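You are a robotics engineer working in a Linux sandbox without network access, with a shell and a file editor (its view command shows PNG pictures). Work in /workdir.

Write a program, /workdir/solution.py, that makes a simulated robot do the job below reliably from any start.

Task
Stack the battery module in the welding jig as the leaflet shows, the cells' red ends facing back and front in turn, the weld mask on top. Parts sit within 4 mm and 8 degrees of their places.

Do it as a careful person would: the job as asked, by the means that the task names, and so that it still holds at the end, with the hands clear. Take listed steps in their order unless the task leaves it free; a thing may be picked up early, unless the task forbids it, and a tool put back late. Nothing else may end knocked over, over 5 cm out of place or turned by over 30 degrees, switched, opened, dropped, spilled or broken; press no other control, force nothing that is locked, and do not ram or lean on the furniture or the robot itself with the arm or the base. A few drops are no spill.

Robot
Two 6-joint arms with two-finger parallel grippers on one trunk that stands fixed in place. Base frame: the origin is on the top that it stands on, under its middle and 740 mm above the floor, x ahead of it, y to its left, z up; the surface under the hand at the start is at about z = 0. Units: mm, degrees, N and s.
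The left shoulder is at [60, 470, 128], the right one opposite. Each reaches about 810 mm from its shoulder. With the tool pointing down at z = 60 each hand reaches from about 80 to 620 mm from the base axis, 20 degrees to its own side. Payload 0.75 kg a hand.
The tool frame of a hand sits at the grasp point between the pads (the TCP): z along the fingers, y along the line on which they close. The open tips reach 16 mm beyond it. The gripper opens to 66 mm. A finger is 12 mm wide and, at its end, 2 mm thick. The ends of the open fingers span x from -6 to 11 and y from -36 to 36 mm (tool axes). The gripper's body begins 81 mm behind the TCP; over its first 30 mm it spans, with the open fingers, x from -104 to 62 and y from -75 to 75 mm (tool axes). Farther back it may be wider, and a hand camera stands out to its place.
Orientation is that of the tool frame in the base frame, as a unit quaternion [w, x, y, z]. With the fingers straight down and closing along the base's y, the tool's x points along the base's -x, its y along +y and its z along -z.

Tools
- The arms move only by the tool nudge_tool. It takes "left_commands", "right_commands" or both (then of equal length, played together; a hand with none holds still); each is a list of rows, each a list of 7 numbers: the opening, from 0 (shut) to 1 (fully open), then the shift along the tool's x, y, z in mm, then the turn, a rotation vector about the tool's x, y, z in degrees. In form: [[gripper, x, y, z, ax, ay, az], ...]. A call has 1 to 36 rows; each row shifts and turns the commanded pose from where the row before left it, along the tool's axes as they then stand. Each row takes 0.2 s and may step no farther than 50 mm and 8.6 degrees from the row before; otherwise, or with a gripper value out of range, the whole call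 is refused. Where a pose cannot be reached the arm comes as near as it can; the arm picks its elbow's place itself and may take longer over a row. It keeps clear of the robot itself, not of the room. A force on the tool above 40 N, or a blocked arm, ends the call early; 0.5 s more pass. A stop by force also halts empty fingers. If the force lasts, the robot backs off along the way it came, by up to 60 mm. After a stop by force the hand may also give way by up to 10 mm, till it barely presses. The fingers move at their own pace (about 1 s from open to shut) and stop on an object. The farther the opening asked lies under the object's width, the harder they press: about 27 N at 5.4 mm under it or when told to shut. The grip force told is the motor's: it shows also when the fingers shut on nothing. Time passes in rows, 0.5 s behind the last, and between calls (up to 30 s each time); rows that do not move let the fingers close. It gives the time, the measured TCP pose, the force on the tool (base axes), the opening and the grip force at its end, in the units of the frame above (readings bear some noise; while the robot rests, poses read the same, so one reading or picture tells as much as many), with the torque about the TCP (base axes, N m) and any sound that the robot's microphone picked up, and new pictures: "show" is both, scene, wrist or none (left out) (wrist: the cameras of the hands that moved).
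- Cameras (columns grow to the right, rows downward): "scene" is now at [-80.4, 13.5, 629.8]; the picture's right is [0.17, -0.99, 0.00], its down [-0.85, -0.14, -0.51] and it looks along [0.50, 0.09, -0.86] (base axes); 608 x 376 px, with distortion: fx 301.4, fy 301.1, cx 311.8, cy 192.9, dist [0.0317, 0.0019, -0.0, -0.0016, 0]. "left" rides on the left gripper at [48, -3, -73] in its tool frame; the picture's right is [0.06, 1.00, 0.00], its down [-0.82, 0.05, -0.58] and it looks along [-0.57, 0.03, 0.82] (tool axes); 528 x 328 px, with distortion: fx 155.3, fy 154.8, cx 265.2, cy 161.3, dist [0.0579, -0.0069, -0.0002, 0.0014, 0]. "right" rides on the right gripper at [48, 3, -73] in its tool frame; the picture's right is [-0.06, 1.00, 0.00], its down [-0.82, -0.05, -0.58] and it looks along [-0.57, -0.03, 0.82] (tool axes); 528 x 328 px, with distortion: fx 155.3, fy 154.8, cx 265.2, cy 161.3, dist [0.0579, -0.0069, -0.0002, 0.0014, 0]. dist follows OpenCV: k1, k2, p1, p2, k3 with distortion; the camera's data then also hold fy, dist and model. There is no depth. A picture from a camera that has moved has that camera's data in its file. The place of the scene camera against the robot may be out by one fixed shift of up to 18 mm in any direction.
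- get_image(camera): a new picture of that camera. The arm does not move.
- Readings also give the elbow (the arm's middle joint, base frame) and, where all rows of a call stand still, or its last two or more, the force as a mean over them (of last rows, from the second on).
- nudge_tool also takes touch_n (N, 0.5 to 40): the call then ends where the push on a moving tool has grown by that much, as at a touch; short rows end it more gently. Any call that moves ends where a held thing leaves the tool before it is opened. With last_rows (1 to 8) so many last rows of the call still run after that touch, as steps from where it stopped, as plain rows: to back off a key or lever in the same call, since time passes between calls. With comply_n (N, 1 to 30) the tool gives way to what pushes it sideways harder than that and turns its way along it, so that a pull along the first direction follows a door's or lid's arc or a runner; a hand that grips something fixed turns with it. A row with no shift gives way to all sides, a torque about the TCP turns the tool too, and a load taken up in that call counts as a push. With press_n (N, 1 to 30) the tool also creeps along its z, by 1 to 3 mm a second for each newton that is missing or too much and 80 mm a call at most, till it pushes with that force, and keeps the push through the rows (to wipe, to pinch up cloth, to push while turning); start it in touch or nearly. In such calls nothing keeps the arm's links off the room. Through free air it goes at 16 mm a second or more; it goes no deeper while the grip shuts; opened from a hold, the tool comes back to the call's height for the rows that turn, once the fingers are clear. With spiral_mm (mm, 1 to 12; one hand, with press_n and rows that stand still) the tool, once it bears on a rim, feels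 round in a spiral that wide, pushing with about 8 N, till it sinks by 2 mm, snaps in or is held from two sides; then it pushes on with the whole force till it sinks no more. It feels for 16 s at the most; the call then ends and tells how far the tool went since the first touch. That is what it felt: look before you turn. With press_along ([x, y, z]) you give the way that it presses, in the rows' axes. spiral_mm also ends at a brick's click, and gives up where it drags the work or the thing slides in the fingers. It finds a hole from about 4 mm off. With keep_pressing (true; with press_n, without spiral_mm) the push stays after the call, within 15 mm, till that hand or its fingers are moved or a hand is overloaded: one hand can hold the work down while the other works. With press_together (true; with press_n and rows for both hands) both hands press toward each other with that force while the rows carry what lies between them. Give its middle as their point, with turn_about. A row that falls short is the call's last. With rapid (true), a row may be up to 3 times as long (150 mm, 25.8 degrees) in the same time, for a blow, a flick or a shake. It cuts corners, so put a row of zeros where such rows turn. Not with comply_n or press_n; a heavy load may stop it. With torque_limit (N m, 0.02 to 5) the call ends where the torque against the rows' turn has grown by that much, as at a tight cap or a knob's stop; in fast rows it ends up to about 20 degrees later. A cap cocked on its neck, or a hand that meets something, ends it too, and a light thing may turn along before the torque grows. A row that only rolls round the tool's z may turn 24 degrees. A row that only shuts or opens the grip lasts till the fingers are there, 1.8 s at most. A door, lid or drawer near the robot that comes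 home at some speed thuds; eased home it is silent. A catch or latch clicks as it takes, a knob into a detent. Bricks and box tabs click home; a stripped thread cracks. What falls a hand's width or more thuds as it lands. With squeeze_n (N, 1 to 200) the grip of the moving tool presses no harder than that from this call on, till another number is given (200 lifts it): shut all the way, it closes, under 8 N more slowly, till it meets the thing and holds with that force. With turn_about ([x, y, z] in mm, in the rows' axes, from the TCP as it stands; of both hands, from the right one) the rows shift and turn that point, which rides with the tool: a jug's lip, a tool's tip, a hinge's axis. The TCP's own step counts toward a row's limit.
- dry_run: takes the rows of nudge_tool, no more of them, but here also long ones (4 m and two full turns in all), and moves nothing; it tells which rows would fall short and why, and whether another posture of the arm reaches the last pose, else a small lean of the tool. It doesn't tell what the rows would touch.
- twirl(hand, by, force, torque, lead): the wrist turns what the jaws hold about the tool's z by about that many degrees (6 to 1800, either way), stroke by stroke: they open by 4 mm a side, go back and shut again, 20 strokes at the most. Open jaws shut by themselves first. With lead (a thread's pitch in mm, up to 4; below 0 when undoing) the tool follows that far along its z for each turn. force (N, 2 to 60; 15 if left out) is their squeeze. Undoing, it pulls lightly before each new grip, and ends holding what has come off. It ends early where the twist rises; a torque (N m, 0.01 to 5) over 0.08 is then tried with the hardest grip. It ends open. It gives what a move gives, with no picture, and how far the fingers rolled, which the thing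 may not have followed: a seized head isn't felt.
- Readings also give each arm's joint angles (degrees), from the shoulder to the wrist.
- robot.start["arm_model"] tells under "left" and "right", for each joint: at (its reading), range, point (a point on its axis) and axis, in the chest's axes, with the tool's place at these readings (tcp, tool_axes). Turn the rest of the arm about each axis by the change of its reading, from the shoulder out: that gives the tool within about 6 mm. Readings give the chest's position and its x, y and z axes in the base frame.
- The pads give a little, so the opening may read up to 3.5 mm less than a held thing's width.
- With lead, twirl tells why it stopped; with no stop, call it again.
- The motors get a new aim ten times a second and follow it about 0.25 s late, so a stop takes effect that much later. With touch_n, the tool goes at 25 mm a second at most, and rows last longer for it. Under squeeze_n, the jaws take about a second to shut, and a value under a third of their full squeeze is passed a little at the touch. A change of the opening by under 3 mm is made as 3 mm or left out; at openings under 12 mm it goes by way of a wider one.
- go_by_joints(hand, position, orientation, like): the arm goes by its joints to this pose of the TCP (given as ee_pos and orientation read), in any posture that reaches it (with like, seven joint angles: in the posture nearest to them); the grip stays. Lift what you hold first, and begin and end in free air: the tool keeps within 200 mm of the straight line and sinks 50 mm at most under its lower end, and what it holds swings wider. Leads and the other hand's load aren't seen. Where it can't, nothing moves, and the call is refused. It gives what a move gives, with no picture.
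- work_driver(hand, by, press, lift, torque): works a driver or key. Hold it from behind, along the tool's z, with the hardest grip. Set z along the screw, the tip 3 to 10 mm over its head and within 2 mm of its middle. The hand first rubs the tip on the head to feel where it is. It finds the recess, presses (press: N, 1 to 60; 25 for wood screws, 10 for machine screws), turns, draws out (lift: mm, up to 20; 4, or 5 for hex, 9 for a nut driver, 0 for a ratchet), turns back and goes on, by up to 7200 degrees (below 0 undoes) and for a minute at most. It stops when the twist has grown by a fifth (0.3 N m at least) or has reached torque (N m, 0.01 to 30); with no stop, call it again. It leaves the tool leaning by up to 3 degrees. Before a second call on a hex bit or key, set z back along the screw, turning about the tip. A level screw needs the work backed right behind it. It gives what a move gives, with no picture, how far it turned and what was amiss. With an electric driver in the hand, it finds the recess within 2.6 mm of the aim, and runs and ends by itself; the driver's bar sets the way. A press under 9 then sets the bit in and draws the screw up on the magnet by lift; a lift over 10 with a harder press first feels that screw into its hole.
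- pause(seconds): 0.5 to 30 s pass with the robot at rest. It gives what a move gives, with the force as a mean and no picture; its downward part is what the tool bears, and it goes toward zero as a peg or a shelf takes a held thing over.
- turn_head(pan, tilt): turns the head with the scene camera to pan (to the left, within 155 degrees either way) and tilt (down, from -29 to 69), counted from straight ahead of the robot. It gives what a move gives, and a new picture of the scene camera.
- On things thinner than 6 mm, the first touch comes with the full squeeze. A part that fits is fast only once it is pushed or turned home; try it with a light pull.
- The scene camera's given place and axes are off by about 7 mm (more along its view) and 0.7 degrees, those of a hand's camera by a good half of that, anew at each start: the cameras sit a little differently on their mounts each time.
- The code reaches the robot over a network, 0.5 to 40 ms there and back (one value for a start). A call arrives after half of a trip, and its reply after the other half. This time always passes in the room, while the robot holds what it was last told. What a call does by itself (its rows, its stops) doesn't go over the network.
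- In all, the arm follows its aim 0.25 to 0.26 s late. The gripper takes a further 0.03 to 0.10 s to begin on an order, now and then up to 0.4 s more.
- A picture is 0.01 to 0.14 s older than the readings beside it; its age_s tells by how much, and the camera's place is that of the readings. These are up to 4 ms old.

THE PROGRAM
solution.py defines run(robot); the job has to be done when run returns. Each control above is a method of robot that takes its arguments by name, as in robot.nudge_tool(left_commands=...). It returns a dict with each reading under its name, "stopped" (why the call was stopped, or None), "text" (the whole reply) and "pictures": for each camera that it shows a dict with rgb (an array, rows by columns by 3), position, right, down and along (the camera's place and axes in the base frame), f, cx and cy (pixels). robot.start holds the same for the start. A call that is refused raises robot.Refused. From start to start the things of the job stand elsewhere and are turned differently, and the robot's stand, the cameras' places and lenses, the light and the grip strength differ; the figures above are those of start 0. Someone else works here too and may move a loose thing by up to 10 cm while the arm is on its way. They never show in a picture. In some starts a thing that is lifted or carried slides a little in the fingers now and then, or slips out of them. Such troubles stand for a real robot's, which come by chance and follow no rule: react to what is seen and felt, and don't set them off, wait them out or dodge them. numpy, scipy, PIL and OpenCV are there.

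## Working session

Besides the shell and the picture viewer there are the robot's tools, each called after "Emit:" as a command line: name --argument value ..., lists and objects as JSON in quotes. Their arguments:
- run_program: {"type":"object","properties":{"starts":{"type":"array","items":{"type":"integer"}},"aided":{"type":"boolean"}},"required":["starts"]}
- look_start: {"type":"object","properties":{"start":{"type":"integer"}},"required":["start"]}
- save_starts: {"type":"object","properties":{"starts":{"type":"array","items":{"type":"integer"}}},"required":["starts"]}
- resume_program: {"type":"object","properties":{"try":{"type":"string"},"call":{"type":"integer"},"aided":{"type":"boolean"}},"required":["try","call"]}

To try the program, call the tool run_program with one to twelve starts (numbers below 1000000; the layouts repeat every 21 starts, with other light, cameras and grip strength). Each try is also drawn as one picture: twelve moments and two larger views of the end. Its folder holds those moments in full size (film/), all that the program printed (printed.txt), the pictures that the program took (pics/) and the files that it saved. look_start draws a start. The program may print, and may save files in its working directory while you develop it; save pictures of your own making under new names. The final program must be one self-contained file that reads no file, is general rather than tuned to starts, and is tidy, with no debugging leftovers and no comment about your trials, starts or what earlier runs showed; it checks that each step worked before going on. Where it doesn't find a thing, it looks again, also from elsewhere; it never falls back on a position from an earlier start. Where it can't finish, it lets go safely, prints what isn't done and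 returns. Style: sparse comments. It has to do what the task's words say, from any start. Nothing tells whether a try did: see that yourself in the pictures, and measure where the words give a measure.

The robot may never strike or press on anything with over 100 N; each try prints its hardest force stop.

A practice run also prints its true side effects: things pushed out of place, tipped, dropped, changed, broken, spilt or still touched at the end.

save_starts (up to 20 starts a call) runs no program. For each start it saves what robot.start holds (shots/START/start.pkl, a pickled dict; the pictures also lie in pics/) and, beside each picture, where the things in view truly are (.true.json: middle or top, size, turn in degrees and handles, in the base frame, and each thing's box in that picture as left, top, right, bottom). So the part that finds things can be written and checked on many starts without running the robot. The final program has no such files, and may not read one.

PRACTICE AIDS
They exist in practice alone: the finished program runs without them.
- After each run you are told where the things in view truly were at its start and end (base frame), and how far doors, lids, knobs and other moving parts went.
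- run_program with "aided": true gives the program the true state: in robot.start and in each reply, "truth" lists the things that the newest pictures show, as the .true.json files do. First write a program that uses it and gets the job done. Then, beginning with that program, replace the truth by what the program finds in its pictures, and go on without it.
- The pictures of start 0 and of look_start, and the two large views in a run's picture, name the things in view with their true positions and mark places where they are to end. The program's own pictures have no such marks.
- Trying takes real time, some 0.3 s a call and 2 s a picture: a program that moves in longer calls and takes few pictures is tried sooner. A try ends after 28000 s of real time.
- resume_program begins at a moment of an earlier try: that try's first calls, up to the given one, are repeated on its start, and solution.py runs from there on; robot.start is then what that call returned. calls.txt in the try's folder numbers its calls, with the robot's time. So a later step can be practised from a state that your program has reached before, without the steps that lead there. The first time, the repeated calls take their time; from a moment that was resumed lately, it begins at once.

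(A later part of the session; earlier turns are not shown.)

```bash
cd /workdir; cat src/a_geom.py src/b_shape.py src/c_view.py
```

```text
import heapq
import itertools

import cv2
import numpy as np
from scipy.spatial.transform import Rotation

RAD = np.pi / 180


# ---------------------------------------------------------------- geometry

def rot(vec):
    return cv2.Rodrigues(np.asarray(vec, float) * RAD)[0]


def rotvec(R):
    return Rotation.from_matrix(R).as_rotvec(degrees=True)


def pose(p=(0, 0, 0), R=None, yaw=0.0):
    T = np.eye(4)
    T[:3, :3] = rot([0, 0, yaw]) if R is None else R
    T[:3, 3] = p
    return T


def inv(T):
    return pose(-T[:3, :3].T @ T[:3, 3], T[:3, :3].T)


def apply(T, X):
    return np.asarray(X, float) @ T[:3, :3].T + T[:3, 3]


def twist(x):
    return pose(x[:3], rot(x[3:]))


def untwist(T):
    return np.r_[T[:3, 3], rotvec(T[:3, :3])]


def skew(v):
    return np.array([[0, -v[2], v[1]], [v[2], 0, -v[0]], [-v[1], v[0], 0.0]])


def adjoint(T):
    R = T[:3, :3]
    return np.block([[R, skew(T[:3, 3]) @ R * RAD], [np.zeros((3, 3)), R]])


def spread(sigmas, frame=None):
    """Covariance of a small motion (mm, degrees) whose sigmas are given in `frame`."""
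    A = np.diag(np.asarray(sigmas, float))
    if frame is not None:
        A = adjoint(frame) @ A
    return A @ A.T


def yaw_of(T):
    return np.degrees(np.arctan2(T[1, 0] - T[0, 1], T[0, 0] + T[1, 1]))


def wrap(a, period=360):
    return (a + period / 2) % period - period / 2


def flat(T, z=None):
    return pose([T[0, 3], T[1, 3], T[2, 3] if z is None else z], yaw=yaw_of(T))


def tilt_of(T):
    return np.degrees(np.arccos(np.clip(T[2, 2], -1, 1)))


def norm(v, axis=None):
    return np.linalg.norm(v, axis=axis)


def rigid(R):
    u, _, v = np.linalg.svd(np.asarray(R, float))
    return u @ v


def ramp(x, a, b):
    return np.clip((x - a) / (b - a), 0, 1)


def raised(T, height):
    return pose([0, 0, height]) @ T


# ---------------------------------------------------------------- shapes

ANY, BRIGHT, DARK, BLUE, WARM, RED = range(6)
CHANNEL = np.array([[0, 0, 0], [.4, .4, .2], [-.4, -.4, -.2], [-1.3, 0, 1.3], [.7, .4, -1.1], [1.2, -1.2, 0]], np.float32)


class Shape:
    """A rigid model: edge samples and coloured marks to look for, and solid boxes that hide and block."""

    def __init__(self, step=3.0):
        self.step = step
        self.rows, self.solids, self.marks = [], [], []

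    def count(self, n):
        return int(n) + 2

    def line(self, a, b, out=(0, 0, 0), kind=ANY, trim=1.5, step=None, weight=1.0, bevel=0.0):
        a, b = np.array(a, float), np.array(b, float)
        length = norm(b - a)
        t = (b - a) / length
        trim = min(trim, length / 3)
        for s in np.linspace(trim, length - trim, self.count((length - 2 * trim) / (step or self.step))):
            self.rows.append([*(a + s * t), *t, *out, kind, weight, bevel])

    def ring(self, x, y, z, r, kind=ANY, hole=False, n=14, weight=1.0):
        side = -1 if hole else 1
        for a in (np.arange(n) + .5) * 2 * np.pi / n:
            c, s = np.cos(a), np.sin(a)
            self.rows.append([x + r * c, y + r * s, z, -s, c, 0, side * c, side * s, 0, kind, weight, 0])

    def rect(self, x0, x1, y0, y1, z, kind=ANY, up=0, **kw):
        for x, o in ((x0, -1), (x1, 1)):
            self.line((x, y0, z), (x, y1, z), (o, 0, up), kind, **kw)
        for y, o in ((y0, -1), (y1, 1)):
            self.line((x0, y, z), (x1, y, z), (0, o, up), kind, **kw)

    def rod(self, x, y, z0, z1, r, kind=ANY):
        for z in np.linspace(z0, z1, self.count((z1 - z0) / self.step)):
            for side in (-r, r):
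                self.rows.append([x, y, z, 0, 0, 1, 0, 0, 0, kind, 1, side])

    def solid(self, x0, x1, y0, y1, z0, z1):
        self.solids.append([[min(x0, x1), min(y0, y1), z0], [max(x0, x1), max(y0, y1), z1]])

    def block(self, x0, x1, y0, y1, z0, z1, kind=ANY, foot=False, **kw):
        (x0, x1), (y0, y1) = sorted((x0, x1)), sorted((y0, y1))
        self.solid(x0, x1, y0, y1, z0, z1)
        self.rect(x0, x1, y0, y1, z1, kind, 1, **kw)
        if foot:
            self.rect(x0, x1, y0, y1, z0, kind, -1, **kw)
        if z1 - z0 > 8:
            for x, ox in ((x0, -1), (x1, 1)):
                for y, oy in ((y0, -1), (y1, 1)):
                    self.line((x, y, z0), (x, y, z1), (ox, oy, 0), kind, **kw)

    def mark(self, xs, ys, z, tint, weight):
        """Points that show this tint (or, with a weight below 0, do not)."""
        self.marks += [(x, y, z, tint, weight / (len(xs) * len(ys))) for x in xs for y in ys]

    def done(self, period=360, grips=(), holds=None):
        r = np.array(self.rows, float).reshape(-1, 12)
        self.point, self.along, self.out = r[:, :3], r[:, 3:6], r[:, 6:9]
        self.kind, self.weight, self.radius = r[:, 9].astype(int), r[:, 10], r[:, 11]
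        self.boxes = np.array(self.solids, float).reshape(-1, 2, 3)
        self.corners = np.stack([self.boxes[:, list(c), [0, 1, 2]] for c in np.ndindex(2, 2, 2)], 1)
        self.top = self.boxes[:, 1, 2].max(initial=0)
        self.period, self.grips, self.holds = period, grips, holds
        return self


def blocked(eye, X, boxes, grow=-0.25):
    """Which of the sight lines from eye to X pass through one of the boxes."""
    if not len(boxes) or not len(X):
        return np.zeros(len(X), bool)
    d = X - eye
    k = (1 / np.where(np.abs(d) < 1e-6, 1e-6, d))[:, None]
    a, b = (boxes[:, 0] - grow - eye) * k, (boxes[:, 1] + grow - eye) * k
    near, far = np.minimum(a, b).max(2), np.maximum(a, b).min(2)
    return ((near < far) & (far > 0) & (near < 1)).any(1)


# ---------------------------------------------------------------- pictures

class View:
    """One picture; T is the camera's pose as far as it is known."""

    def __init__(self, pic):
        self.f = np.array([pic['f'], pic.get('fy', pic['f'])])
        self.c = np.array([pic['cx'], pic['cy']])
        self.dist = np.array(pic.get('dist', [0] * 5), float)
        self.T = pose(pic['position'], rigid(np.array([pic['right'], pic['down'], pic['along']]).T))
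        rgb = np.asarray(pic['rgb'], np.float32)
        self.h, self.w = rgb.shape[:2]
        self.hidden = np.zeros((self.h, self.w), np.uint8)
        px = rgb[::3, ::3].reshape(-1, 3)
        level = px.mean(1)
        grey = px[(level > np.percentile(level, 55)) & (level < 240) & (np.ptp(px, axis=1) < .3 * level)]
        self.rgb = rgb * (160 / np.maximum(np.median(grey if len(grey) > 50 else px, axis=0), 20)).astype(np.float32)
        smooth = cv2.GaussianBlur(self.rgb, (0, 0), .6)
        self.gx = cv2.Scharr(smooth, -1, 1, 0) / 32
        self.gy = cv2.Scharr(smooth, -1, 0, 1) / 32
        self.tints = None

    def project(self, X):
        z = np.maximum(X[..., 2], 1e-3)
        x, y = np.clip(X[..., 0] / z, -2.4, 2.4), np.clip(X[..., 1] / z, -2.4, 2.4)
        k1, k2, p1, p2, k3 = self.dist
        r = x * x + y * y
        s = np.minimum(r, 5.0)
        g = 1 + s * (k1 + s * (k2 + s * k3))
        return np.stack([x * g + 2 * p1 * x * y + p2 * (r + 2 * x * x),
                         y * g + p1 * (r + 2 * y * y) + 2 * p2 * x * y], -1) * self.f + self.c

    def pixels(self, X):
        return self.project(apply(inv(self.T), X))

    def rays(self, uv):
        uv = np.asarray(uv, float).reshape(-1, 2)
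        d = np.c_[(uv - self.c) / self.f, np.ones(len(uv))]
        for _ in range(12):
            d[:, :2] += .85 * (uv - self.project(d)) / self.f
        return d @ self.T[:3, :3].T

    def on_level(self, uv, z):
        d = self.rays(uv)
        return self.T[:3, 3] + d * ((z - self.T[2, 3]) / np.minimum(d[:, 2], -1e-3))[:, None]

    def inside(self, uv, margin=3):
        u, v = uv[..., 0], uv[..., 1]
        ok = (u > margin) & (v > margin) & (u < self.w - 1 - margin) & (v < self.h - 1 - margin)
        return ok & (self.hidden[np.where(ok, v + .5, 0).astype(int), np.where(ok, u + .5, 0).astype(int)] == 0)

    @staticmethod
    def sample(image, uv):
        m = np.ascontiguousarray(uv.reshape(len(uv), -1, 2), np.float32)
        out = cv2.remap(image, m, None, cv2.INTER_LINEAR, borderMode=cv2.BORDER_REPLICATE)
        return out.reshape(uv.shape[:-1] + image.shape[2:])

    def tint(self, name):
        """How much each pixel shows of a tint, from 0 to 1."""
        if self.tints is None:
            r, g, b = cv2.split(cv2.GaussianBlur(self.rgb, (0, 0), .6))
            grey, green = (r + g + b) / 3, (g - b) / (np.abs(r - b) + 3)
            warm = ramp((r - b) / (r + 25), .17, .33)
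            level = cv2.medianBlur(np.clip(grey, 0, 255).astype(np.uint8), 11).astype(np.float32)
            rough = cv2.GaussianBlur(np.abs(grey - level) / (level + 30), (0, 0), 1.2)
            calm = max(np.percentile(rough, 30), .004)
            self.tints = {
                'blue': ramp((b - r) / (b + 25), .12, .3), 'yellow': warm * ramp(green, .52, .64),
                'orange': warm * ramp(green, .62, .52) * ramp(green, .06, .18), 'red': warm * ramp(green, .24, .1),
                'dark': ramp(np.maximum(r, b), 115, 80), 'busy': ramp(rough, 2.5 * calm, 2.5 * calm + .025),
                'paper': ramp(cv2.dilate(grey, np.ones((3, 3))), 172, 195)}
        return self.tints[name]


class Edges:
    """The edge samples of a shape that a view shows when the shape has pose T in the camera's frame."""

    def __init__(self, view, shape, T, others=(), idx=None):
        self.view = view
        eye = inv(T)[:3, 3]
        sight = eye - shape.point
        side = np.cross(shape.along, sight)
        side /= norm(side, 1)[:, None] + 1e-9
        side *= np.sign((side * shape.out).sum(1) + 1e-6 * shape.radius + 1e-9)[:, None]
        crease = ((shape.out * sight > 0).sum(1) > 1) & (np.abs(shape.out).sum(1) > 1.9)
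        out = np.where(crease[:, None], shape.out * .71, side)
        X = shape.point + (out - shape.out) * np.abs(shape.radius)[:, None]
        C = apply(T, X)
        uv = view.project(C)
        if idx is None:
            idx = np.flatnonzero((C[:, 2] > 8) & view.inside(uv))
            idx = idx[~blocked(eye, (X + .9 * shape.out * shape.radius[:, None])[idx], shape.boxes)]
            for other, To in others:
                back = inv(To)
                idx = idx[~blocked(back[:3, 3], apply(back, C[idx]), other.boxes, .3)]
        X, C, uv, out = X[idx], C[idx], uv[idx], out[idx]
        D = np.stack([(view.project(C + .05 * T[:3, i]) - uv) / .05 for i in range(3)], -1)
        t = np.einsum('nij,nj->ni', D, shape.along[idx])
        stretch = norm(t, 1) + 1e-9
        n = np.c_[t[:, 1], -t[:, 0]] / stretch[:, None]
        n *= np.where(np.einsum('ni,nij,nj->n', n, D, out) < 0, -1, 1)[:, None]
        self.kind = np.where(crease[idx], ANY, shape.kind[idx])
        self.weight = shape.weight[idx] * np.minimum(1, stretch * shape.step / 2.5) * np.where(crease[idx], .4, 1)
        self.J2 = np.concatenate([D, np.cross(X[:, None], D) * RAD], 2)
        self.J = np.einsum('ni,nij->nj', n, self.J2)
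        self.idx, self.X, self.uv, self.n = idx, X, uv, n

    def response(self, uv, keep=slice(None)):
        """Strength of the expected edge at uv (samples by places by 2)."""
        n, kind = self.n[keep].astype(np.float32), self.kind[keep]
        gx, gy = View.sample(self.view.gx, uv), View.sample(self.view.gy, uv)
        nx, ny = n[:, 0, None, None], n[:, 1, None, None]
        across, beside = gx * nx + gy * ny, gx * ny - gy * nx
        w = CHANNEL[kind][:, None]
        free = (kind == ANY)[:, None]
        a = np.where(free, np.sqrt((across ** 2).mean(2)), -(across * w).sum(2))
        b = np.where(free, np.sqrt((beside ** 2).mean(2)), np.abs((beside * w).sum(2)))
        return np.maximum(a, 0), b

    def match(self, reach):
        """Offset along each normal to the likeliest edge, and how sure it is."""
        s = np.arange(-np.ceil(reach.max() + 1), np.ceil(reach.max() + 1) + .1, .5)
        a, b = self.response(self.uv[:, None] + s[None, :, None] * self.n[:, None])
        a = cv2.GaussianBlur(a.astype(np.float32), (5, 1), .8)
        mid = a[:, 1:-1]
        good = np.maximum(mid - .8 * b[:, 1:-1] - 1, 0)
        sure = good / (good + 4) * ((mid > a[:, :-2]) & (mid >= a[:, 2:]))
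        k = (sure * np.exp(-2 * (s[1:-1] / reach[:, None]) ** 2)).argmax(1)
        i = np.arange(len(k))
        lo, top, hi = a[i, k], a[i, k + 1], a[i, k + 2]
        d = s[k + 1] + .25 * np.clip((hi - lo) / np.maximum(2 * top - lo - hi, 1e-6), -1, 1)
        return d, sure[i, k] * (np.abs(d) < reach)


def seeds(view, shape, guess, prior, others=(), count=4):
    """The best poses on a grid over the prior, with their scores."""
    e = Edges(view, shape, guess, others)
    if len(e.uv) < 8:
        return []
    keep = np.unique(np.linspace(0, len(e.uv) - 1, 220).astype(int))
    L = np.linalg.cholesky(prior + 1e-8 * np.eye(6))
    _, sv, V = np.linalg.svd((e.J2[keep] @ L).reshape(-1, 6) / np.sqrt(len(keep)), full_matrices=False)
    pitch = 1.3
    while np.prod(2 * np.floor(2.8 * sv / pitch) + 1) > 8000:
        pitch *= 1.1
    axes = [np.arange(-m, m + 1) * pitch / s for m, s in zip(np.floor(2.8 * sv / pitch), np.maximum(sv, 1e-6))]
    grid = np.stack(np.meshgrid(*axes, indexing='ij'), -1).reshape(-1, 6)
    grid = grid[norm(grid, 1) < 3.3]
    x = grid @ V @ L.T
    shift = np.moveaxis(e.J2[keep] @ x.T, 1, 2).astype(np.float32)
    a, b = e.response(e.uv[keep, None] + shift, keep)
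    good = np.maximum(a - .8 * b - 1, 0)
    score = e.weight[keep] @ (good / (good + 4)) / e.weight[keep].sum() - .004 * (grid ** 2).sum(1)
    found = []
    while len(found) < count and score.max() > -1:
        k = score.argmax()
        found.append((score[k], guess @ twist(x[k])))
        score[np.sqrt(((shift - shift[:, k:k + 1]) ** 2).sum(2).mean(0)) < 2.2 * pitch] = -1
    return found


class Fit:
    """Pose T of a shape in the camera's frame, refined on its edges from a guess with covariance `prior`."""

    def __init__(self, view, shape, guess, prior, others=(), wide=True):
        self.view, self.shape, self.guess, self.others = view, shape, guess, others
        self.prior = prior + 1e-8 * np.eye(6)
        self.T, self.cov, self.score, self.seen = guess, self.prior, 0.0, 0.0
        starts = [T for _, T in seeds(view, shape, guess, prior, others)] if wide else [guess]
        tried = [t for t in map(self.refine, starts) if t]
        if tried:
            _, self.T, self.cov, self.score, self.seen, self.edges, self.offset = max(tried, key=lambda t: t[0])

    def refine(self, T):
        info = np.linalg.inv(self.prior)
        for reach in (4.0, 3.0, 2.2, 1.8, 1.5, 1.5):
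            e = Edges(self.view, self.shape, T, self.others, None if reach in (4.0, 1.8) else idx)
            idx = e.idx
            if len(idx) < 8:
                return None
            d, sure = e.match(np.full(len(idx), reach))
            x0, x = untwist(inv(self.guess) @ T), np.zeros(6)
            for _ in range(3):
                w = e.weight * sure / (1 + ((d - e.J @ x) / (.3 * reach)) ** 2)
                w *= min(1, 150 / (w.sum() + 1e-6)) / .7 ** 2
                H = e.J.T @ (e.J * w[:, None]) + info
                x = np.linalg.solve(H, e.J.T @ (w * d) - info @ x0)
            T = T @ twist(x)
        r = d - e.J @ x
        seen = e.weight.sum()
        score = (e.weight * sure * np.exp(-.5 * (r / .6) ** 2)).sum() / seen
        return score - .003 * (x0 @ info @ x0), T, np.linalg.inv(H), score, seen, e, np.where(sure > .2, r, np.nan)


def hunt(view, shape, guesses, prior, others=()):
    """The best fit around any of several guesses."""
    found = sorted((s for T in guesses for s in seeds(view, shape, T, prior, others, 2)), key=lambda s: -s[0])
    fits = [Fit(view, shape, T, prior, others, wide=False) for _, T in found[:6]]
    return max(fits, key=lambda f: f.score * min(1, f.seen / 30), default=None)


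def likeness(view, marks, T):
    """How well the colours agree with the marks of a shape at pose T: 1 at best."""
    uv = view.pixels(apply(T, [m[:3] for m in marks]))
    shown = [(m[4], View.sample(view.tint(m[3]), p[None])[0]) for m, p, ok in zip(marks, uv, view.inside(uv)) if ok]
    return sum(w * tint for w, tint in shown) / max(sum(w for w, _ in shown if w > 0), .1)


def sweep(view, marks, area, yaws, free=1, count=1, pitch=3.0):
    """Poses on the table, in the area (x0, x1, y0, y1), at which the colours agree best with the marks, with their scores."""
    pad = int(max(np.hypot(*m[:2]) for m in marks) / pitch) + 2
    xs, ys = (np.arange(a - pad * pitch, b + (pad + 1) * pitch, pitch) for a, b in (area[:2], area[2:]))
    nx, ny = len(xs) - 2 * pad, len(ys) - 2 * pad
    layers = {}
    for z in {m[2] for m in marks}:
        C = apply(inv(view.T), np.stack(np.meshgrid(xs, ys, [z], indexing='ij'), -1)[:, :, 0])
        uv = view.project(C)
        shown = view.inside(uv) & (C[..., 2] > 10)
        for tint in {m[3] for m in marks if m[2] == z}:
            layers[z, tint] = View.sample(view.tint(tint) * free, uv) * shown
    best, turn = np.full((nx, ny), -9, np.float32), np.zeros((nx, ny))
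    for yaw in yaws:
        total = np.zeros((nx, ny), np.float32)
        shifts = np.round(apply(pose(yaw=yaw), [m[:3] for m in marks])[:, :2] / pitch).astype(int) + pad
        for (i, j), (_, _, z, tint, weight) in zip(shifts, marks):
            total += np.float32(weight) * layers[z, tint][i:i + nx, j:j + ny]
        turn[total > best] = yaw
        best = np.maximum(best, total)
    found, r, full = [], int(30 / pitch), sum(m[4] for m in marks if m[4] > 0)
    for _ in range(count):
        i, j = np.unravel_index(best.argmax(), best.shape)
        found.append((float(best[i, j]) / full, pose([xs[i + pad], ys[j + pad], 0], yaw=turn[i, j])))
        best[max(i - r, 0):i + r + 1, max(j - r, 0):j + r + 1] = -9
    return found
```

```bash
cd /workdir; cat src/d_models.py src/e_kin.py src/f_arm.py
```

```text
# ---------------------------------------------------------------- the things of the job
# Each is modelled as it lies in the jig: x to the back, y to the left, z up from its underside.

PITCH, PIN_Y, STUD_X = 32.3, 113.05, 18.0
FLOOR, WALL_TOP, POST_TOP, PIN_TOP = 12.0, 70.6, 120.0, 160.0
BAYS = PITCH * np.arange(2.5, -3, -1)
SLOTS = PITCH * np.arange(2, -3, -1)
TRAY_SPOTS = [(x, y) for x in (-52, 52) for y in (-62, 0, 62)]
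RACK_SPOTS = [(0, y) for y in (-72, -36, 0, 36, 72)]
DOWN = np.diag([-1.0, 1, -1])
TIPS = np.array([5, 0, 16.0])


class Grip:
    """A way to hold a shape: the tool's pose T in its frame, and the fingers' openings.

    A skew grip comes in askew, at the pose `approach`, and lets the closing fingers turn the part."""

    def __init__(self, T, cost, skew, thick, gap, release):
        tips = pose(apply(T, TIPS))
        self.T, self.approach = T, tips @ pose(R=T[:3, :3] @ rot(skew)) @ pose(-TIPS)
        self.cost, self.skew, self.thick, self.gap, self.release = cost, norm(skew), thick, gap, release
        self.least = max(thick - 4.5, .6)


def grips(closing, tips, leans, spots=(0,), cost=0, skews=((0, 0, 0),), **openings):
    return [Grip(pose([0, spot, tips + 5 * abs(np.sin(lean * RAD))], rot([0, 0, closing + flip]) @ rot([0, -lean, 0]) @ DOWN) @ pose(-TIPS),
                 cost + abs(lean) / 8 + abs(spot) / 20 + norm(skew) / 3, skew, **openings)
            for lean in leans for flip in (0, 180) for spot in spots for skew in skews]


def jig_shape():
    s = Shape()
    inner, slot, groove, post = 28.9, 2.25, 33.8, 96.3
    s.block(-54.4, 54.4, -150, 150, 0, FLOOR, step=5, bevel=.8)
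    for e in (-1, 1):
        s.block(-40, 40, e * post, e * 125.5, FLOOR, POST_TOP, step=4, bevel=.8)
        s.rod(0, e * PIN_Y, POST_TOP + 3, PIN_TOP - 7, 3.95, DARK)
        s.solid(-2.8, 2.8, e * PIN_Y - 2.8, e * PIN_Y + 2.8, POST_TOP, PIN_TOP)
        s.line((e * 40, -post, WALL_TOP), (e * 40, post, WALL_TOP), (e, 0, 1), step=4)
        s.solid(e * groove, e * 40, -post, post, FLOOR, WALL_TOP)
        s.line((-inner, e * post, FLOOR), (inner, e * post, FLOOR), (0, e, 0), BRIGHT, step=4)
        for y0, y1 in zip([*(SLOTS + slot), -post], [post, *(SLOTS - slot)]):
            s.solid(e * inner, e * 40, y0, y1, FLOOR, WALL_TOP)
            s.line((e * inner, y0, WALL_TOP), (e * inner, y1, WALL_TOP), (-e, 0, 1))
        for y in SLOTS:
            for o in (-1, 1):
                a = (e * inner, y + o * slot, WALL_TOP)
                s.line(a, (e * groove, *a[1:]), (0, -o, 0), BRIGHT, trim=1.2)
                s.line(a, (*a[:2], FLOOR + 8), (0, -o, 0), BRIGHT, step=5)
            s.line((e * groove, y - slot, WALL_TOP), (e * groove, y + slot, WALL_TOP), (-e, 0, 0), BRIGHT)
    return s.done()


def plate_shape():
    s = Shape(2.5)
    s.block(-33, 33, -1.5, 1.5, 0, 102, WARM, foot=True, trim=1)
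    s.mark((-27, -10, 10, 27), [0], 99, 'yellow', .6)
    s.mark((-25, 0, 25), [0], 55, 'yellow', .4)
    s.mark((-42, 42), [0], 102, 'yellow', -.3)
    s.mark((-20, 20), (-9, 9), 102, 'yellow', -.3)
    return s.done(period=180, grips=grips(0, 80, (0, 10, 20, -10), thick=3, gap=20, release=13))


def cell_shape():
    s = Shape()
    s.block(-28, 28, -14, 14, 0, 108, BLUE, foot=True, bevel=1.5)
    for x in (-STUD_X, STUD_X):
        s.ring(x, 0, 111.7, 6.7, BRIGHT, n=18)
        s.solid(x - 2.2, x + 2.2, -2.2, 2.2, 108, 120)
    s.ring(0, 0, 108, 4.1, BRIGHT, n=10)
    s.line((9.7, -12, 108), (9.7, 12, 108), (-1, 0, 0), RED)
    s.mark((12, 24), (-10, 10), 108, 'red', .6)
    s.mark((-24, -12), (-10, 10), 108, 'dark', .25)
    s.mark((-STUD_X, 0), [0], 110, 'dark', -.25)
    s.mark((-20, 20), [0], 30, 'blue', .3)
    return s.done(grips=grips(90, 90, (0, 10, 18), thick=56, gap=66, release=66))


def carrier_shape():
    s = Shape()
    s.solid(-30, 30, -124.6, 124.6, 0, 3)
    s.rect(-30, 30, -124.6, 124.6, 3, WARM, step=5)
    s.block(-5.1, 5.1, -102, 102, 3, 12.8, step=6)
    for e in (-1, 1):
        s.ring(0, e * PIN_Y, 3, 4.2, WARM, True, 10)
        s.ring(-STUD_X, e * PIN_Y, 4, 6.7, WARM, True, 12)
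        s.block(8.5, 28.1, e * 103.7, e * 122.5, 3, 7.6, DARK if e > 0 else RED)
        s.mark((14, 22), (e * 109, e * 117), 7, 'dark' if e > 0 else 'red', .15)
        for y in BAYS:
            s.ring(e * STUD_X, y, 3, 8.25, WARM, True)
    for k, y in enumerate(SLOTS):
        e = 1 if k % 2 else -1
        s.block(e * 5.1, e * 29.3, y - 1.1, y + 1.1, 3, 9.2)
    s.mark((-22, 0, 22), (-97, *SLOTS, 97), 4, 'orange', .7)
    s.mark((-39, 39), np.linspace(-110, 110, 6), 3, 'orange', -.5)
    s.mark((-15, 15), (-134, 134), 3, 'orange', -.3)
    return s.done(grips=grips(90, 5, (0, 10, 20, 28, -10, -20), (-14, 14), thick=10.2, gap=26, release=16.5))


def mask_shape():
    s = Shape()
    s.solid(-29.2, 29.2, -124.6, 124.6, 16.4, 20.4)
    s.rect(-29.2, 29.2, -124.6, 124.6, 20.4, WARM, step=5)
    s.block(-6.7, 6.7, -29.5, 29.5, 20.4, 43.5, DARK, bevel=2)
    for e in (-1, 1):
        s.ring(0, e * PIN_Y, 20.4, 3.9, WARM, True, 10)
        s.solid(e * 12, e * 24, -87, 87, 0, 16.4)
        for y in BAYS:
            s.ring(e * STUD_X, y, 20.4, 4.05, WARM, True, 10)
    s.mark((-22, 0, 22), (-117, -97, -65, 65, 97, 117), 20.4, 'yellow', .8)
    s.mark([0], (-20, 0, 20), 40, 'dark', .2)
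    s.mark((-39, 39), np.linspace(-110, 110, 6), 20.4, 'yellow', -.5)
    s.mark((-15, 15), (-134, 134), 20.4, 'yellow', -.3)
    return s.done(period=180, grips=grips(90, 26, (0, 10, 20, 28, -10, -20), (0, -12, 12), thick=13.4, gap=36, release=26))


def link_shape(knob=None):
    s = Shape(1.5)
    metal = WARM if knob else ANY
    s.solid(-7.4, 7.4, -24, 24, 0, 2)
    s.rect(-7.4, 7.4, -24, 24, 1.8, metal, trim=1)
    s.block(-7.4, 7.4, -5, 5, 2, 15, {'dark': DARK, 'red': RED, None: ANY}[knob], trim=1, bevel=.5)
    for e in (-1, 1):
        s.ring(0, e * PITCH / 2, 1.8, 4.25, metal, True)
    if knob:
        s.mark((-5, 5), (-21, -11, 11, 21), 2, 'orange', .7)
        s.mark((-3, 3), [0], 12, knob, .5)
        s.mark((-22, 22), (-16, 16), 2, 'orange', -.8)
        s.mark([0], (-36, 36), 2, 'orange', -.4)
    else:
        s.mark((-4, 4), (-19, -10, 10, 19), 2, 'busy', .7)
        s.mark((-4, 4), [0], 10, 'busy', .3)
        s.mark((-26, 26), (-20, 0, 20), 2, 'busy', -.5)
        s.mark((-8, 8), (-38, 38), 2, 'busy', -.3)
        s.mark([0], (-10, 0, 10), 4, 'orange', -1)
    leans, skews = (0, 10, 20, 30, -10, -20, -30), [(roll, 0, yaw) for roll in (0, -12, 12) for yaw in (0, -22, 22)]
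    return s.done(period=180, grips=grips(0, 5, leans, skews=skews, thick=10, gap=24, release=16)
                  + grips(90, 7, leans, cost=4, skews=skews, thick=14.8, gap=30, release=20))


def tray_shape():
    s = Shape(5)
    s.block(-92, 92, -92, 92, 0, 20, DARK, foot=True, bevel=1)
    s.mark((-85, 0, 85), (-85, 85), 18, 'dark', .3)
    s.mark((-102, 102), (-70, 0, 70), 10, 'dark', -.2)
    s.mark((-70, 0, 70), (-102, 102), 10, 'dark', -.2)
    for x, y in TRAY_SPOTS:
        s.mark((x - 18, x + 18), [y], 45, 'blue', .08)
        s.mark((x + 13, x + 23), (y - 9, y + 9), 113, 'red', .1)
    return s.done(holds=('cell', TRAY_SPOTS, 5))


def rack_shape():
    s = Shape(4)
    s.block(-40, 40, -92, 92, 0, 30, DARK, foot=True, bevel=.5)
    s.mark((-36, 36), (-86, -54, -18, 18, 54, 86), 12, 'dark', .3)
    s.mark((-50, 50), (-70, 0, 70), 5, 'dark', -.2)
    s.mark((-25, 25), (-102, 102), 5, 'dark', -.2)
    for x, y in RACK_SPOTS:
        s.mark((-28, 0, 28), [y], 103, 'yellow', .1)
        s.mark((-28, 28), [y], 40, 'yellow', .06)
        s.mark((-42, 42), [y], 112, 'yellow', -.05)
    return s.done(period=180, holds=('plate', RACK_SPOTS, 6))


def leaflet_shape():
    s = Shape(8)
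    slope = np.tan(32 * RAD)
    for z in range(0, 280, 20):
        s.solid(z * slope - 3, 200, -228, 228, z, z + 20)
    for z in (8, 80, 160):
        s.mark([z * slope], np.linspace(-205, 205, 12), z, 'paper', .33)
        s.mark([z * slope], (-232, 232), z, 'paper', -.15)
    s.mark([-12], np.linspace(-200, 200, 12), 0, 'paper', -.5)
    return s.done()


def stand_shape():
    s = Shape()
    drums = [(0, 0, 49, 38), (0, 0, 32, 100)] + [(60, y, r, z) for y in (-470, 470) for r, z in ((110, 12), (66, 80), (50, 160))]
    for x, y, r, z in drums:
        for a, b in ((r, .42 * r), (.42 * r, r), (.76 * r, .76 * r)):
            s.solid(x - a, x + a, y - b, y + b, 0, z)
    for z in range(100, 500, 80):
        s.solid(-.2 * z - 10, 36 - .2 * z, -18, 18, z, z + 80)
    for y in (-470, 470):
        s.solid(-150, 60, y - 55, y + 55, 0, 80)
    return s.done()


SHAPES = {'jig': jig_shape(), 'plate': plate_shape(), 'cell': cell_shape(), 'carrier': carrier_shape(), 'mask': mask_shape(),
          'link': link_shape(), 'black link': link_shape('dark'), 'red link': link_shape('red'),
          'tray': tray_shape(), 'rack': rack_shape(), 'leaflet': leaflet_shape(), 'stand': stand_shape()}


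# ---------------------------------------------------------------- kinematics and estimation

JOINTS = [0, 1, 3, 4, 5, 6]


class Chain:
    """The six moving joints of an arm."""

    def __init__(self, model, chest):
        self.zero = np.array(model['at'], float)[JOINTS]
        self.point = np.array(model['point'], float)[JOINTS] + chest
        self.axis = np.array(model['axis'], float)[JOINTS]
        self.axis /= norm(self.axis, 1)[:, None]
        self.low, self.high = np.array(model['range'], float)[JOINTS].T + [[3], [-3]]
        self.tool = pose(np.array(model['tcp']) + chest, rigid(np.array(model['tool_axes']).T))
        self.wrist = apply(inv(self.tool), self.point[4])
        self.span = .992 * (norm(self.point[2] - self.point[1]) + norm(self.point[4] - self.point[2]))

    def links(self, q):
        R, t, axes, points = np.eye(3), np.zeros(3), [], []
        for a, p, d in zip(self.axis, self.point, q - self.zero):
            axes.append(R @ a)
            points.append(R @ p + t)
            turn = rot(a * d)
            t, R = t + R @ (p - turn @ p), R @ turn
        return np.array(axes), np.array(points), pose(t, R) @ self.tool

    def fk(self, q):
        return self.links(q)[2]

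    def jacobian(self, q):
        axes, points, T = self.links(q)
        return T, np.c_[np.cross(axes, T[:3, 3] - points) @ T[:3, :3] * RAD, axes @ T[:3, :3]].T

    def torque(self, q):
        """Torque of the arm's own weight about each joint."""
        axes, points, T = self.links(q)
        tau = np.zeros(6)
        for n, centre, weight in ((2, points[1:3].mean(0), 8), (3, points[[2, 4]].mean(0), 7.5), (6, apply(T, [-10, 0, -120]), 9)):
            tau[:n] += (axes * np.cross(centre - points, [0, 0, -weight / 1000])).sum(1)[:n]
        return tau

    def solve(self, T, q):
        scale = np.array([1, 1, 1, 3, 3, 3.0])
        for _ in range(25):
            here, J = self.jacobian(q)
            miss = untwist(inv(here) @ T) * scale
            if np.abs(miss).max() < 2e-3:
                return q
            J = J * scale[:, None]
            step = np.linalg.solve(J.T @ J + .01 * np.eye(6), J.T @ miss)
            q = q + step * min(1, 25 / np.abs(step).max())

    def ik(self, T, near=None):
        """Joints for the pose T, elbow up and not stretched out, or None."""
        wrist = apply(T, self.wrist) - self.point[1]
        if norm(wrist) > self.span:
            return None
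        if near is None:
            near = np.array([self.zero[0], 5, 70, 0, 95, 0.0])
            here = self.fk(near)[:3, 3] - self.point[1]
            near[0] += self.axis[0, 2] * wrap(np.degrees(np.arctan2(wrist[1], wrist[0]) - np.arctan2(here[1], here[0])))
            here, J = self.jacobian(near)
            near[5] = J[5, 5] * yaw_of(inv(here) @ T)
        q = self.solve(T, near)
        return q if q is not None and self.allows(q) else None

    def allows(self, q):
        return (q > self.low).all() and (q < self.high).all() and q[2] > 14 and q[4] > 20


class Belief:
    """One Gaussian estimate of all poses and of the errors of arms and cameras."""

    def __init__(self):
        self.value, self.slot, self.cov = {}, {}, np.zeros((0, 0))

    def __getitem__(self, key):
        return self.value[key]

    def set(self, key, value, cov):
        if key not in self.slot:
            self.slot[key] = slice(len(self.cov), len(self.cov) + 6)
            self.cov = np.pad(self.cov, (0, 6))
        s = self.slot[key]
        self.cov[s], self.cov[:, s] = 0, 0
        self.value[key], self.cov[s, s] = value, cov

    def loosen(self, key, cov):
        s = self.slot[key]
        self.cov[s, s] += cov

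    def fade(self, key, keep, cov):
        s = self.slot[key]
        self.value[key] = self.value[key] * keep
        self.cov[s] *= keep
        self.cov[:, s] *= keep
        self.cov[s, s] += (1 - keep ** 2) * cov

    def matrix(self, terms):
        H = np.zeros((6, len(self.cov)))
        for key, block in terms:
            H[:, self.slot[key]] += block
        return H

    def update(self, H, before, change, after):
        """A fit has moved the quantity H x by `change` and its covariance from `before` to `after`."""
        K = self.cov @ H.T @ np.linalg.inv(before)
        self.cov -= K @ (before - after) @ K.T
        self.cov = (self.cov + self.cov.T) / 2
        dx = K @ change
        for key, s in self.slot.items():
            v = self.value[key]
            self.value[key] = v @ twist(dx[s]) if v.ndim == 2 else v + dx[s]


# ---------------------------------------------------------------- arms and head

MOUNT = {'left': pose([48, -3, -72.5], rot([-28.0, -26.4, 83.63])), 'right': pose([48, 3, -73], rot([-26.85, -28.5, 90.22]))}
SLACK = spread([.5, .5, .6, .2, .2, .15])
OPEN = 66.0
BAND = np.array([.27, .75, .2, .1, .08, .28])
FINGER_OUTLINE = np.array([[10, 1.5, 15.9], [10, 0, 16.6], [-.2, -.6, 15], [-22.6, 5.5, -51.5], [-22, 70, -55],
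                           [20, 70, -45], [21.5, 36, -35], [19.8, 23.4, -34.4]])


class Trouble(Exception):
    """A step did not go as planned."""


class Missing(Trouble):
    def __init__(self, thing):
        super().__init__(f'the {thing.kind} is not where it should be')
        self.thing = thing


def finger_shape(width):
    s = Shape(2.0)
    for e in (-1, 1):
        for a, b, out, step in (((10, 1.5, 15.9), (18.4, 20.1, -26.8), (1, 0, 0), 2), ((8, -.1, 16.3), (1.8, -.4, 15.3), (0, 0, 1), 1),
                                ((.6, -.4, 16.1), (-20.3, 4.9, -44.8), (-1, 0, 0), 2), ((6.2, 7.4, -55.2), (17.9, 7.65, -55.1), (0, 0, 1), 1),
                                ((12.4, 6.3, -43.9), (20.2, 7.3, -52.3), (-1, 0, 0), 1), ((8.5, 5.5, -29.9), (11.2, 5.9, -41.6), (-1, 0, 0), 1)):
            a, b = ((np.array(p) + [0, width / 2, 0]) * [1, e, 1] for p in (a, b))
            s.line(a, b, out, DARK, trim=1, step=step)
    return s.done()


def hand_balls(width):
    """Fingers, camera, body and wrist as balls (x, y, z, radius) in the tool's frame."""
    balls = [(x, e * (width / 2 + y), 16 - u, 0) for u in range(0, 53, 4) for e in (-1, 1)
             for x in np.linspace(-.335 * u, 10 + .195 * u, 3) for y in np.linspace(.09 * u, 2 + .43 * u, 2 + u // 20)]
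    balls += [(x, e * (width / 2 + 17), z, 12) for x in (-12, 10) for z in (-48, -62, -76) for e in (-1, 1)]
    balls += [(52, y, -78, 16) for y in (-12, 12)]
    balls += [(x, y, z, 13) for x in np.linspace(-91, 49, 8) for y in np.linspace(-62, 62, 7) for z in (-94, -112)]
    balls += [(x, y, -135, 22) for x in (-18, 18) for y in (-85, -60, 60, 85)]
    return np.array(balls + [(0, 0, -150, 55), (0, 0, -205, 50)], float)


class Arm:
    """An arm with its camera. Its poses are the readings, corrected by what the camera has shown."""

    def __init__(self, robot, hand, belief):
        self.robot, self.hand, self.belief = robot, hand, belief
        self.chain = Chain(robot.start['arm_model'][hand], np.array(robot.start['chest position'], float))
        self.shoulder = self.chain.point[1]
        self.offset, self.flex, self.slack, self.mount = ((hand, k) for k in ('offset', 'flex', 'slack', 'mount'))
        belief.set(self.mount, MOUNT[hand], spread([2.5, 2.5, 4, .3, .3, .3]))
        belief.set(self.offset, np.zeros(6), spread([1, 1, 1.3, 2.2, 2, 2.2]))
        belief.set(self.flex, np.array([0, 0, 0, .3, .4, .4]), spread([0, .04, .08, .3, .3, .3]))
        belief.set(self.slack, np.zeros(6), SLACK)
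        self.read(robot.start)
        self.pictured, self.opening, self.parked = self.q, OPEN, False
        self.held = self.grip = None
        # A sliding joint trails its command by its band of friction, on the side it came from.
        self.band, self.side, self.command = BAND.copy(), np.zeros(6), self.q

    def read(self, reply):
        w, x, y, z = reply[self.hand + '_orientation']
        T = pose(reply[self.hand + '_ee_pos'], Rotation.from_quat([x, y, z, w]).as_matrix())
        q = np.array(reply[self.hand + '_joint angles'], float)[JOINTS]
        T[:3, :3] = rigid(T[:3, :3] + self.chain.fk(q)[:3, :3])
        fine = self.chain.solve(T, q)
        self.q = q if fine is None else fine
        self.width = reply[self.hand + '_gripper_width']

    def error(self, q):
        return self.belief[self.offset] + self.belief[self.flex] * self.chain.torque(q)

    def tool(self, q=None):
        q = self.q if q is None else q
        return self.chain.fk(q + self.error(q)) @ twist(self.belief[self.slack])

    def joints_for(self, T, near=None):
        q = self.chain.ik(T @ inv(twist(self.belief[self.slack])), near)
        if q is not None:
            q = q - self.error(q - self.belief[self.offset])
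            return q if (q > self.chain.low - 1).all() and (q < self.chain.high + 1).all() and q[2] > 13 else None

    def view(self, pic):
        view = View(pic)
        view.call = len(CALLS)  #dev
        view.source, view.q, view.width = self, self.q, self.width
        way = untwist(inv(self.chain.fk(self.pictured)) @ self.chain.fk(self.q))
        self.belief.fade(self.slack, np.exp(-norm(way[:3]) / 250 - norm(way[3:]) / 90 - .01), SLACK)
        self.pictured = self.q
        for e in (-1, 1):
            X = (FINGER_OUTLINE + [0, self.width / 2, 0]) * [1, e, 1]
            X = np.concatenate([np.linspace(a, b, 12) for a, b in zip(X, np.roll(X, -1, 0))])
            uv = view.project(apply(inv(self.belief[self.mount]), X))
            cv2.fillPoly(view.hidden, [np.round(uv).astype(np.int32)], 1)
        view.hidden = cv2.dilate(view.hidden, np.ones((5, 5)))
        view.hidden[int(view.c[1] + .3 * view.f[1]):] = 1
        view.T = self.camera(view)[0]
        return view

    def camera(self, view):
        """The camera's pose, and how it hangs on the estimated errors."""
        J = self.chain.jacobian(view.q + self.error(view.q))[1]
        A = adjoint(inv(self.belief[self.mount]))
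        return self.tool(view.q) @ self.belief[self.mount], [
            (self.offset, A @ J), (self.flex, A @ J * self.chain.torque(view.q)), (self.slack, A), (self.mount, np.eye(6))]

    def send(self, commands, **options):
        poses = [self.chain.fk(q) for q in (self.command, *commands)]
        rows = [[self.opening / OPEN, *map(float, untwist(inv(a) @ b))] for a, b in zip(poses, poses[1:])]
        for i in range(0, len(rows), 36):
            try:
                reply = self.robot.nudge_tool(**{self.hand + '_commands': rows[i:i + 36]}, **options)
            except self.robot.Refused as refusal:
                raise Trouble(f'a move was refused: {refusal}')
            self.read(reply)
            self.command = commands[min(i + 36, len(rows)) - 1]
            note_arm(self)  #dev
            why = reply['stopped'] or next((key for key in reply if 'out of reach' in key), None)
            if why:
                self.command, self.side = self.q, np.zeros(6)
                raise Trouble(f'the {self.hand} arm stopped: {why}')
        return reply

    def look(self):
        return self.view(self.send([self.command], show='wrist')['pictures'][self.hand])

    def set_opening(self, opening):
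        self.opening = opening
        self.send([self.command] * 2)

    def aim(self):
        return self.command - self.side * self.band

    def follow(self, path):
        """Moves through joint positions, a row for each, leading each joint by its friction."""
        commands, last = [], self.aim()
        for q in path:
            moved = np.abs(q - last) > .04
            self.side, last = np.where(moved, np.sign(q - last), self.side), np.where(moved, q, last)
            commands.append(q + self.side * self.band)
        self.send(commands)

    def travel(self, nodes, speed=30.0, free=True):
        """Moves through the nodes at up to `speed` mm a row, starting and ending gently."""
        if free:
            self.command = self.q + self.side * self.band
        fine = [self.aim()]
        for q in nodes:
            fine += list(np.linspace(fine[-1], q, int(np.abs(q - fine[-1]).max() / 2) + 2)[1:])
        fine, poses = np.array(fine), [self.chain.fk(q) for q in fine]
        steps = np.array([untwist(inv(a) @ b) for a, b in zip(poses, poses[1:])])
        rows = np.r_[0, np.cumsum(np.maximum(norm(steps[:, :3], 1) / speed, norm(steps[:, 3:], 1) / (.2 * speed)) + 1e-9)]
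        pace = np.ones(1)
        while pace.sum() < rows[-1]:
            k = np.arange(len(pace) + 1)
            pace = np.minimum(1, np.minimum(.3 + .35 * k, .15 + .3 * k[::-1]))
        at = np.cumsum(pace) / pace.sum() * rows[-1]
        self.follow(np.array([np.interp(at, rows, column) for column in fine.T]).T)

    def line(self, start, goal):
        """Joint positions along the straight line between two poses."""
        shift, turn = goal[:3, 3] - start[:3, 3], rotvec(goal[:3, :3] @ start[:3, :3].T)
        nodes = [self.q]
        for s in np.linspace(0, 1, int(norm(shift) / 8 + norm(turn) / 4) + 2)[1:]:
            nodes.append(self.joints_for(pose(start[:3, 3] + s * shift, rot(s * turn) @ start[:3, :3]), nodes[-1]))
            if nodes[-1] is None:
                raise Trouble('a pose is out of reach')
        return nodes[1:]

    def move(self, goal, speed=14.0):
        self.travel(self.line(self.tool(), goal), speed)

    def miss(self, goal, point):
        here = self.tool()
        return np.r_[apply(goal, point) - apply(here, point), rotvec(goal[:3, :3] @ here[:3, :3].T)]

    def effect(self, point):
        """How the joints shift a point of the tool and turn it, in the base's axes."""
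        T, J = self.chain.jacobian(self.q + self.error(self.q))
        return np.kron(np.eye(2), T[:3, :3]) @ adjoint(pose(-np.asarray(point))) @ J

    def settle(self, goal, point=TIPS, across=.6, height=1.2, turn=.7, tries=8):
        """Brings a point of the tool to its place in the goal pose, always coming down on it with the shoulder."""
        limit = np.array([across, across, height, turn, turn, turn])
        self.command = self.q + self.side * self.band
        for attempt in range(tries):
            miss, J = self.miss(goal, point) / limit, self.effect(point) / limit[:, None]
            note('    try', attempt, miss * limit)  #dev
            if np.abs(miss).max() < 1:
                return True
            best = np.inf
            for used in ([1, 2, 4], [0, 1, 2, 4], [1, 2, 4, 5], [0, 1, 2, 4, 5], [0, 1, 2, 3, 4, 5], [0], [5], [0, 5], [0, 3, 5]):
                dq = np.zeros(6)
                dq[used] = np.linalg.lstsq(J[:, used], miss, rcond=None)[0]
                cost = (np.maximum(np.abs(miss - J @ dq) - .5, 0) ** 2).sum() + .03 * len(used) + .1 * (3 in used)
                if cost < best:
                    best, step = cost, dq * (.7 if attempt else 1)
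            before, side, aim = self.q, self.side, self.aim() + step
            hop = np.array([0, .55, 0, 0, 0, 0]) if step[1] and step[1] < .4 else 0
            self.follow([aim - hop] * 2 + [aim - hop / 2, aim] if np.any(hop) else np.linspace(self.aim(), aim, 3)[1:])
            self.band += .15 * (step - self.q + before) * self.side * (self.side * side < 0) * [1, 1, 0, 0, 0, 1]
            self.band = np.clip(self.band, .5 * BAND, 1.5 * BAND)
        return np.abs(self.miss(goal, point) / limit).max() < 1

    def plunge(self, depth, point):
        """A short, quick move straight down, with no joint turning back."""
        J = self.effect(point)
        step = np.linalg.solve(J, [0, 0, -depth, 0, 0, 0])
        least = .035 * depth
        if step[1] < least:
            step[:] = 0
            step[1] = least
            step[[2, 4]] = np.linalg.lstsq(J[:3, [2, 4]], [0, 0, -depth] - least * J[:3, 1], rcond=None)[0]
        self.follow([self.aim() + step])

    def relax(self):
        """Takes the command back to where the arm is, so that it presses on nothing."""
        self.side = np.zeros(6)
        self.send(np.linspace(self.command, self.q, 4)[1:])


class Head:
    def __init__(self, robot, belief):
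        self.robot, self.belief = robot, belief

    def look(self, pan=0.0, tilt=58.0):
        view = View(self.robot.turn_head(pan=pan, tilt=tilt)['pictures']['scene'])
        self.belief.set(self, view.T, spread([10, 10, 12, .6, .6, .6]))
        view.source = self
        view.call = len(CALLS)  #dev
        return view

    def camera(self, view):
        return self.belief[self], [(self, np.eye(6))]
```

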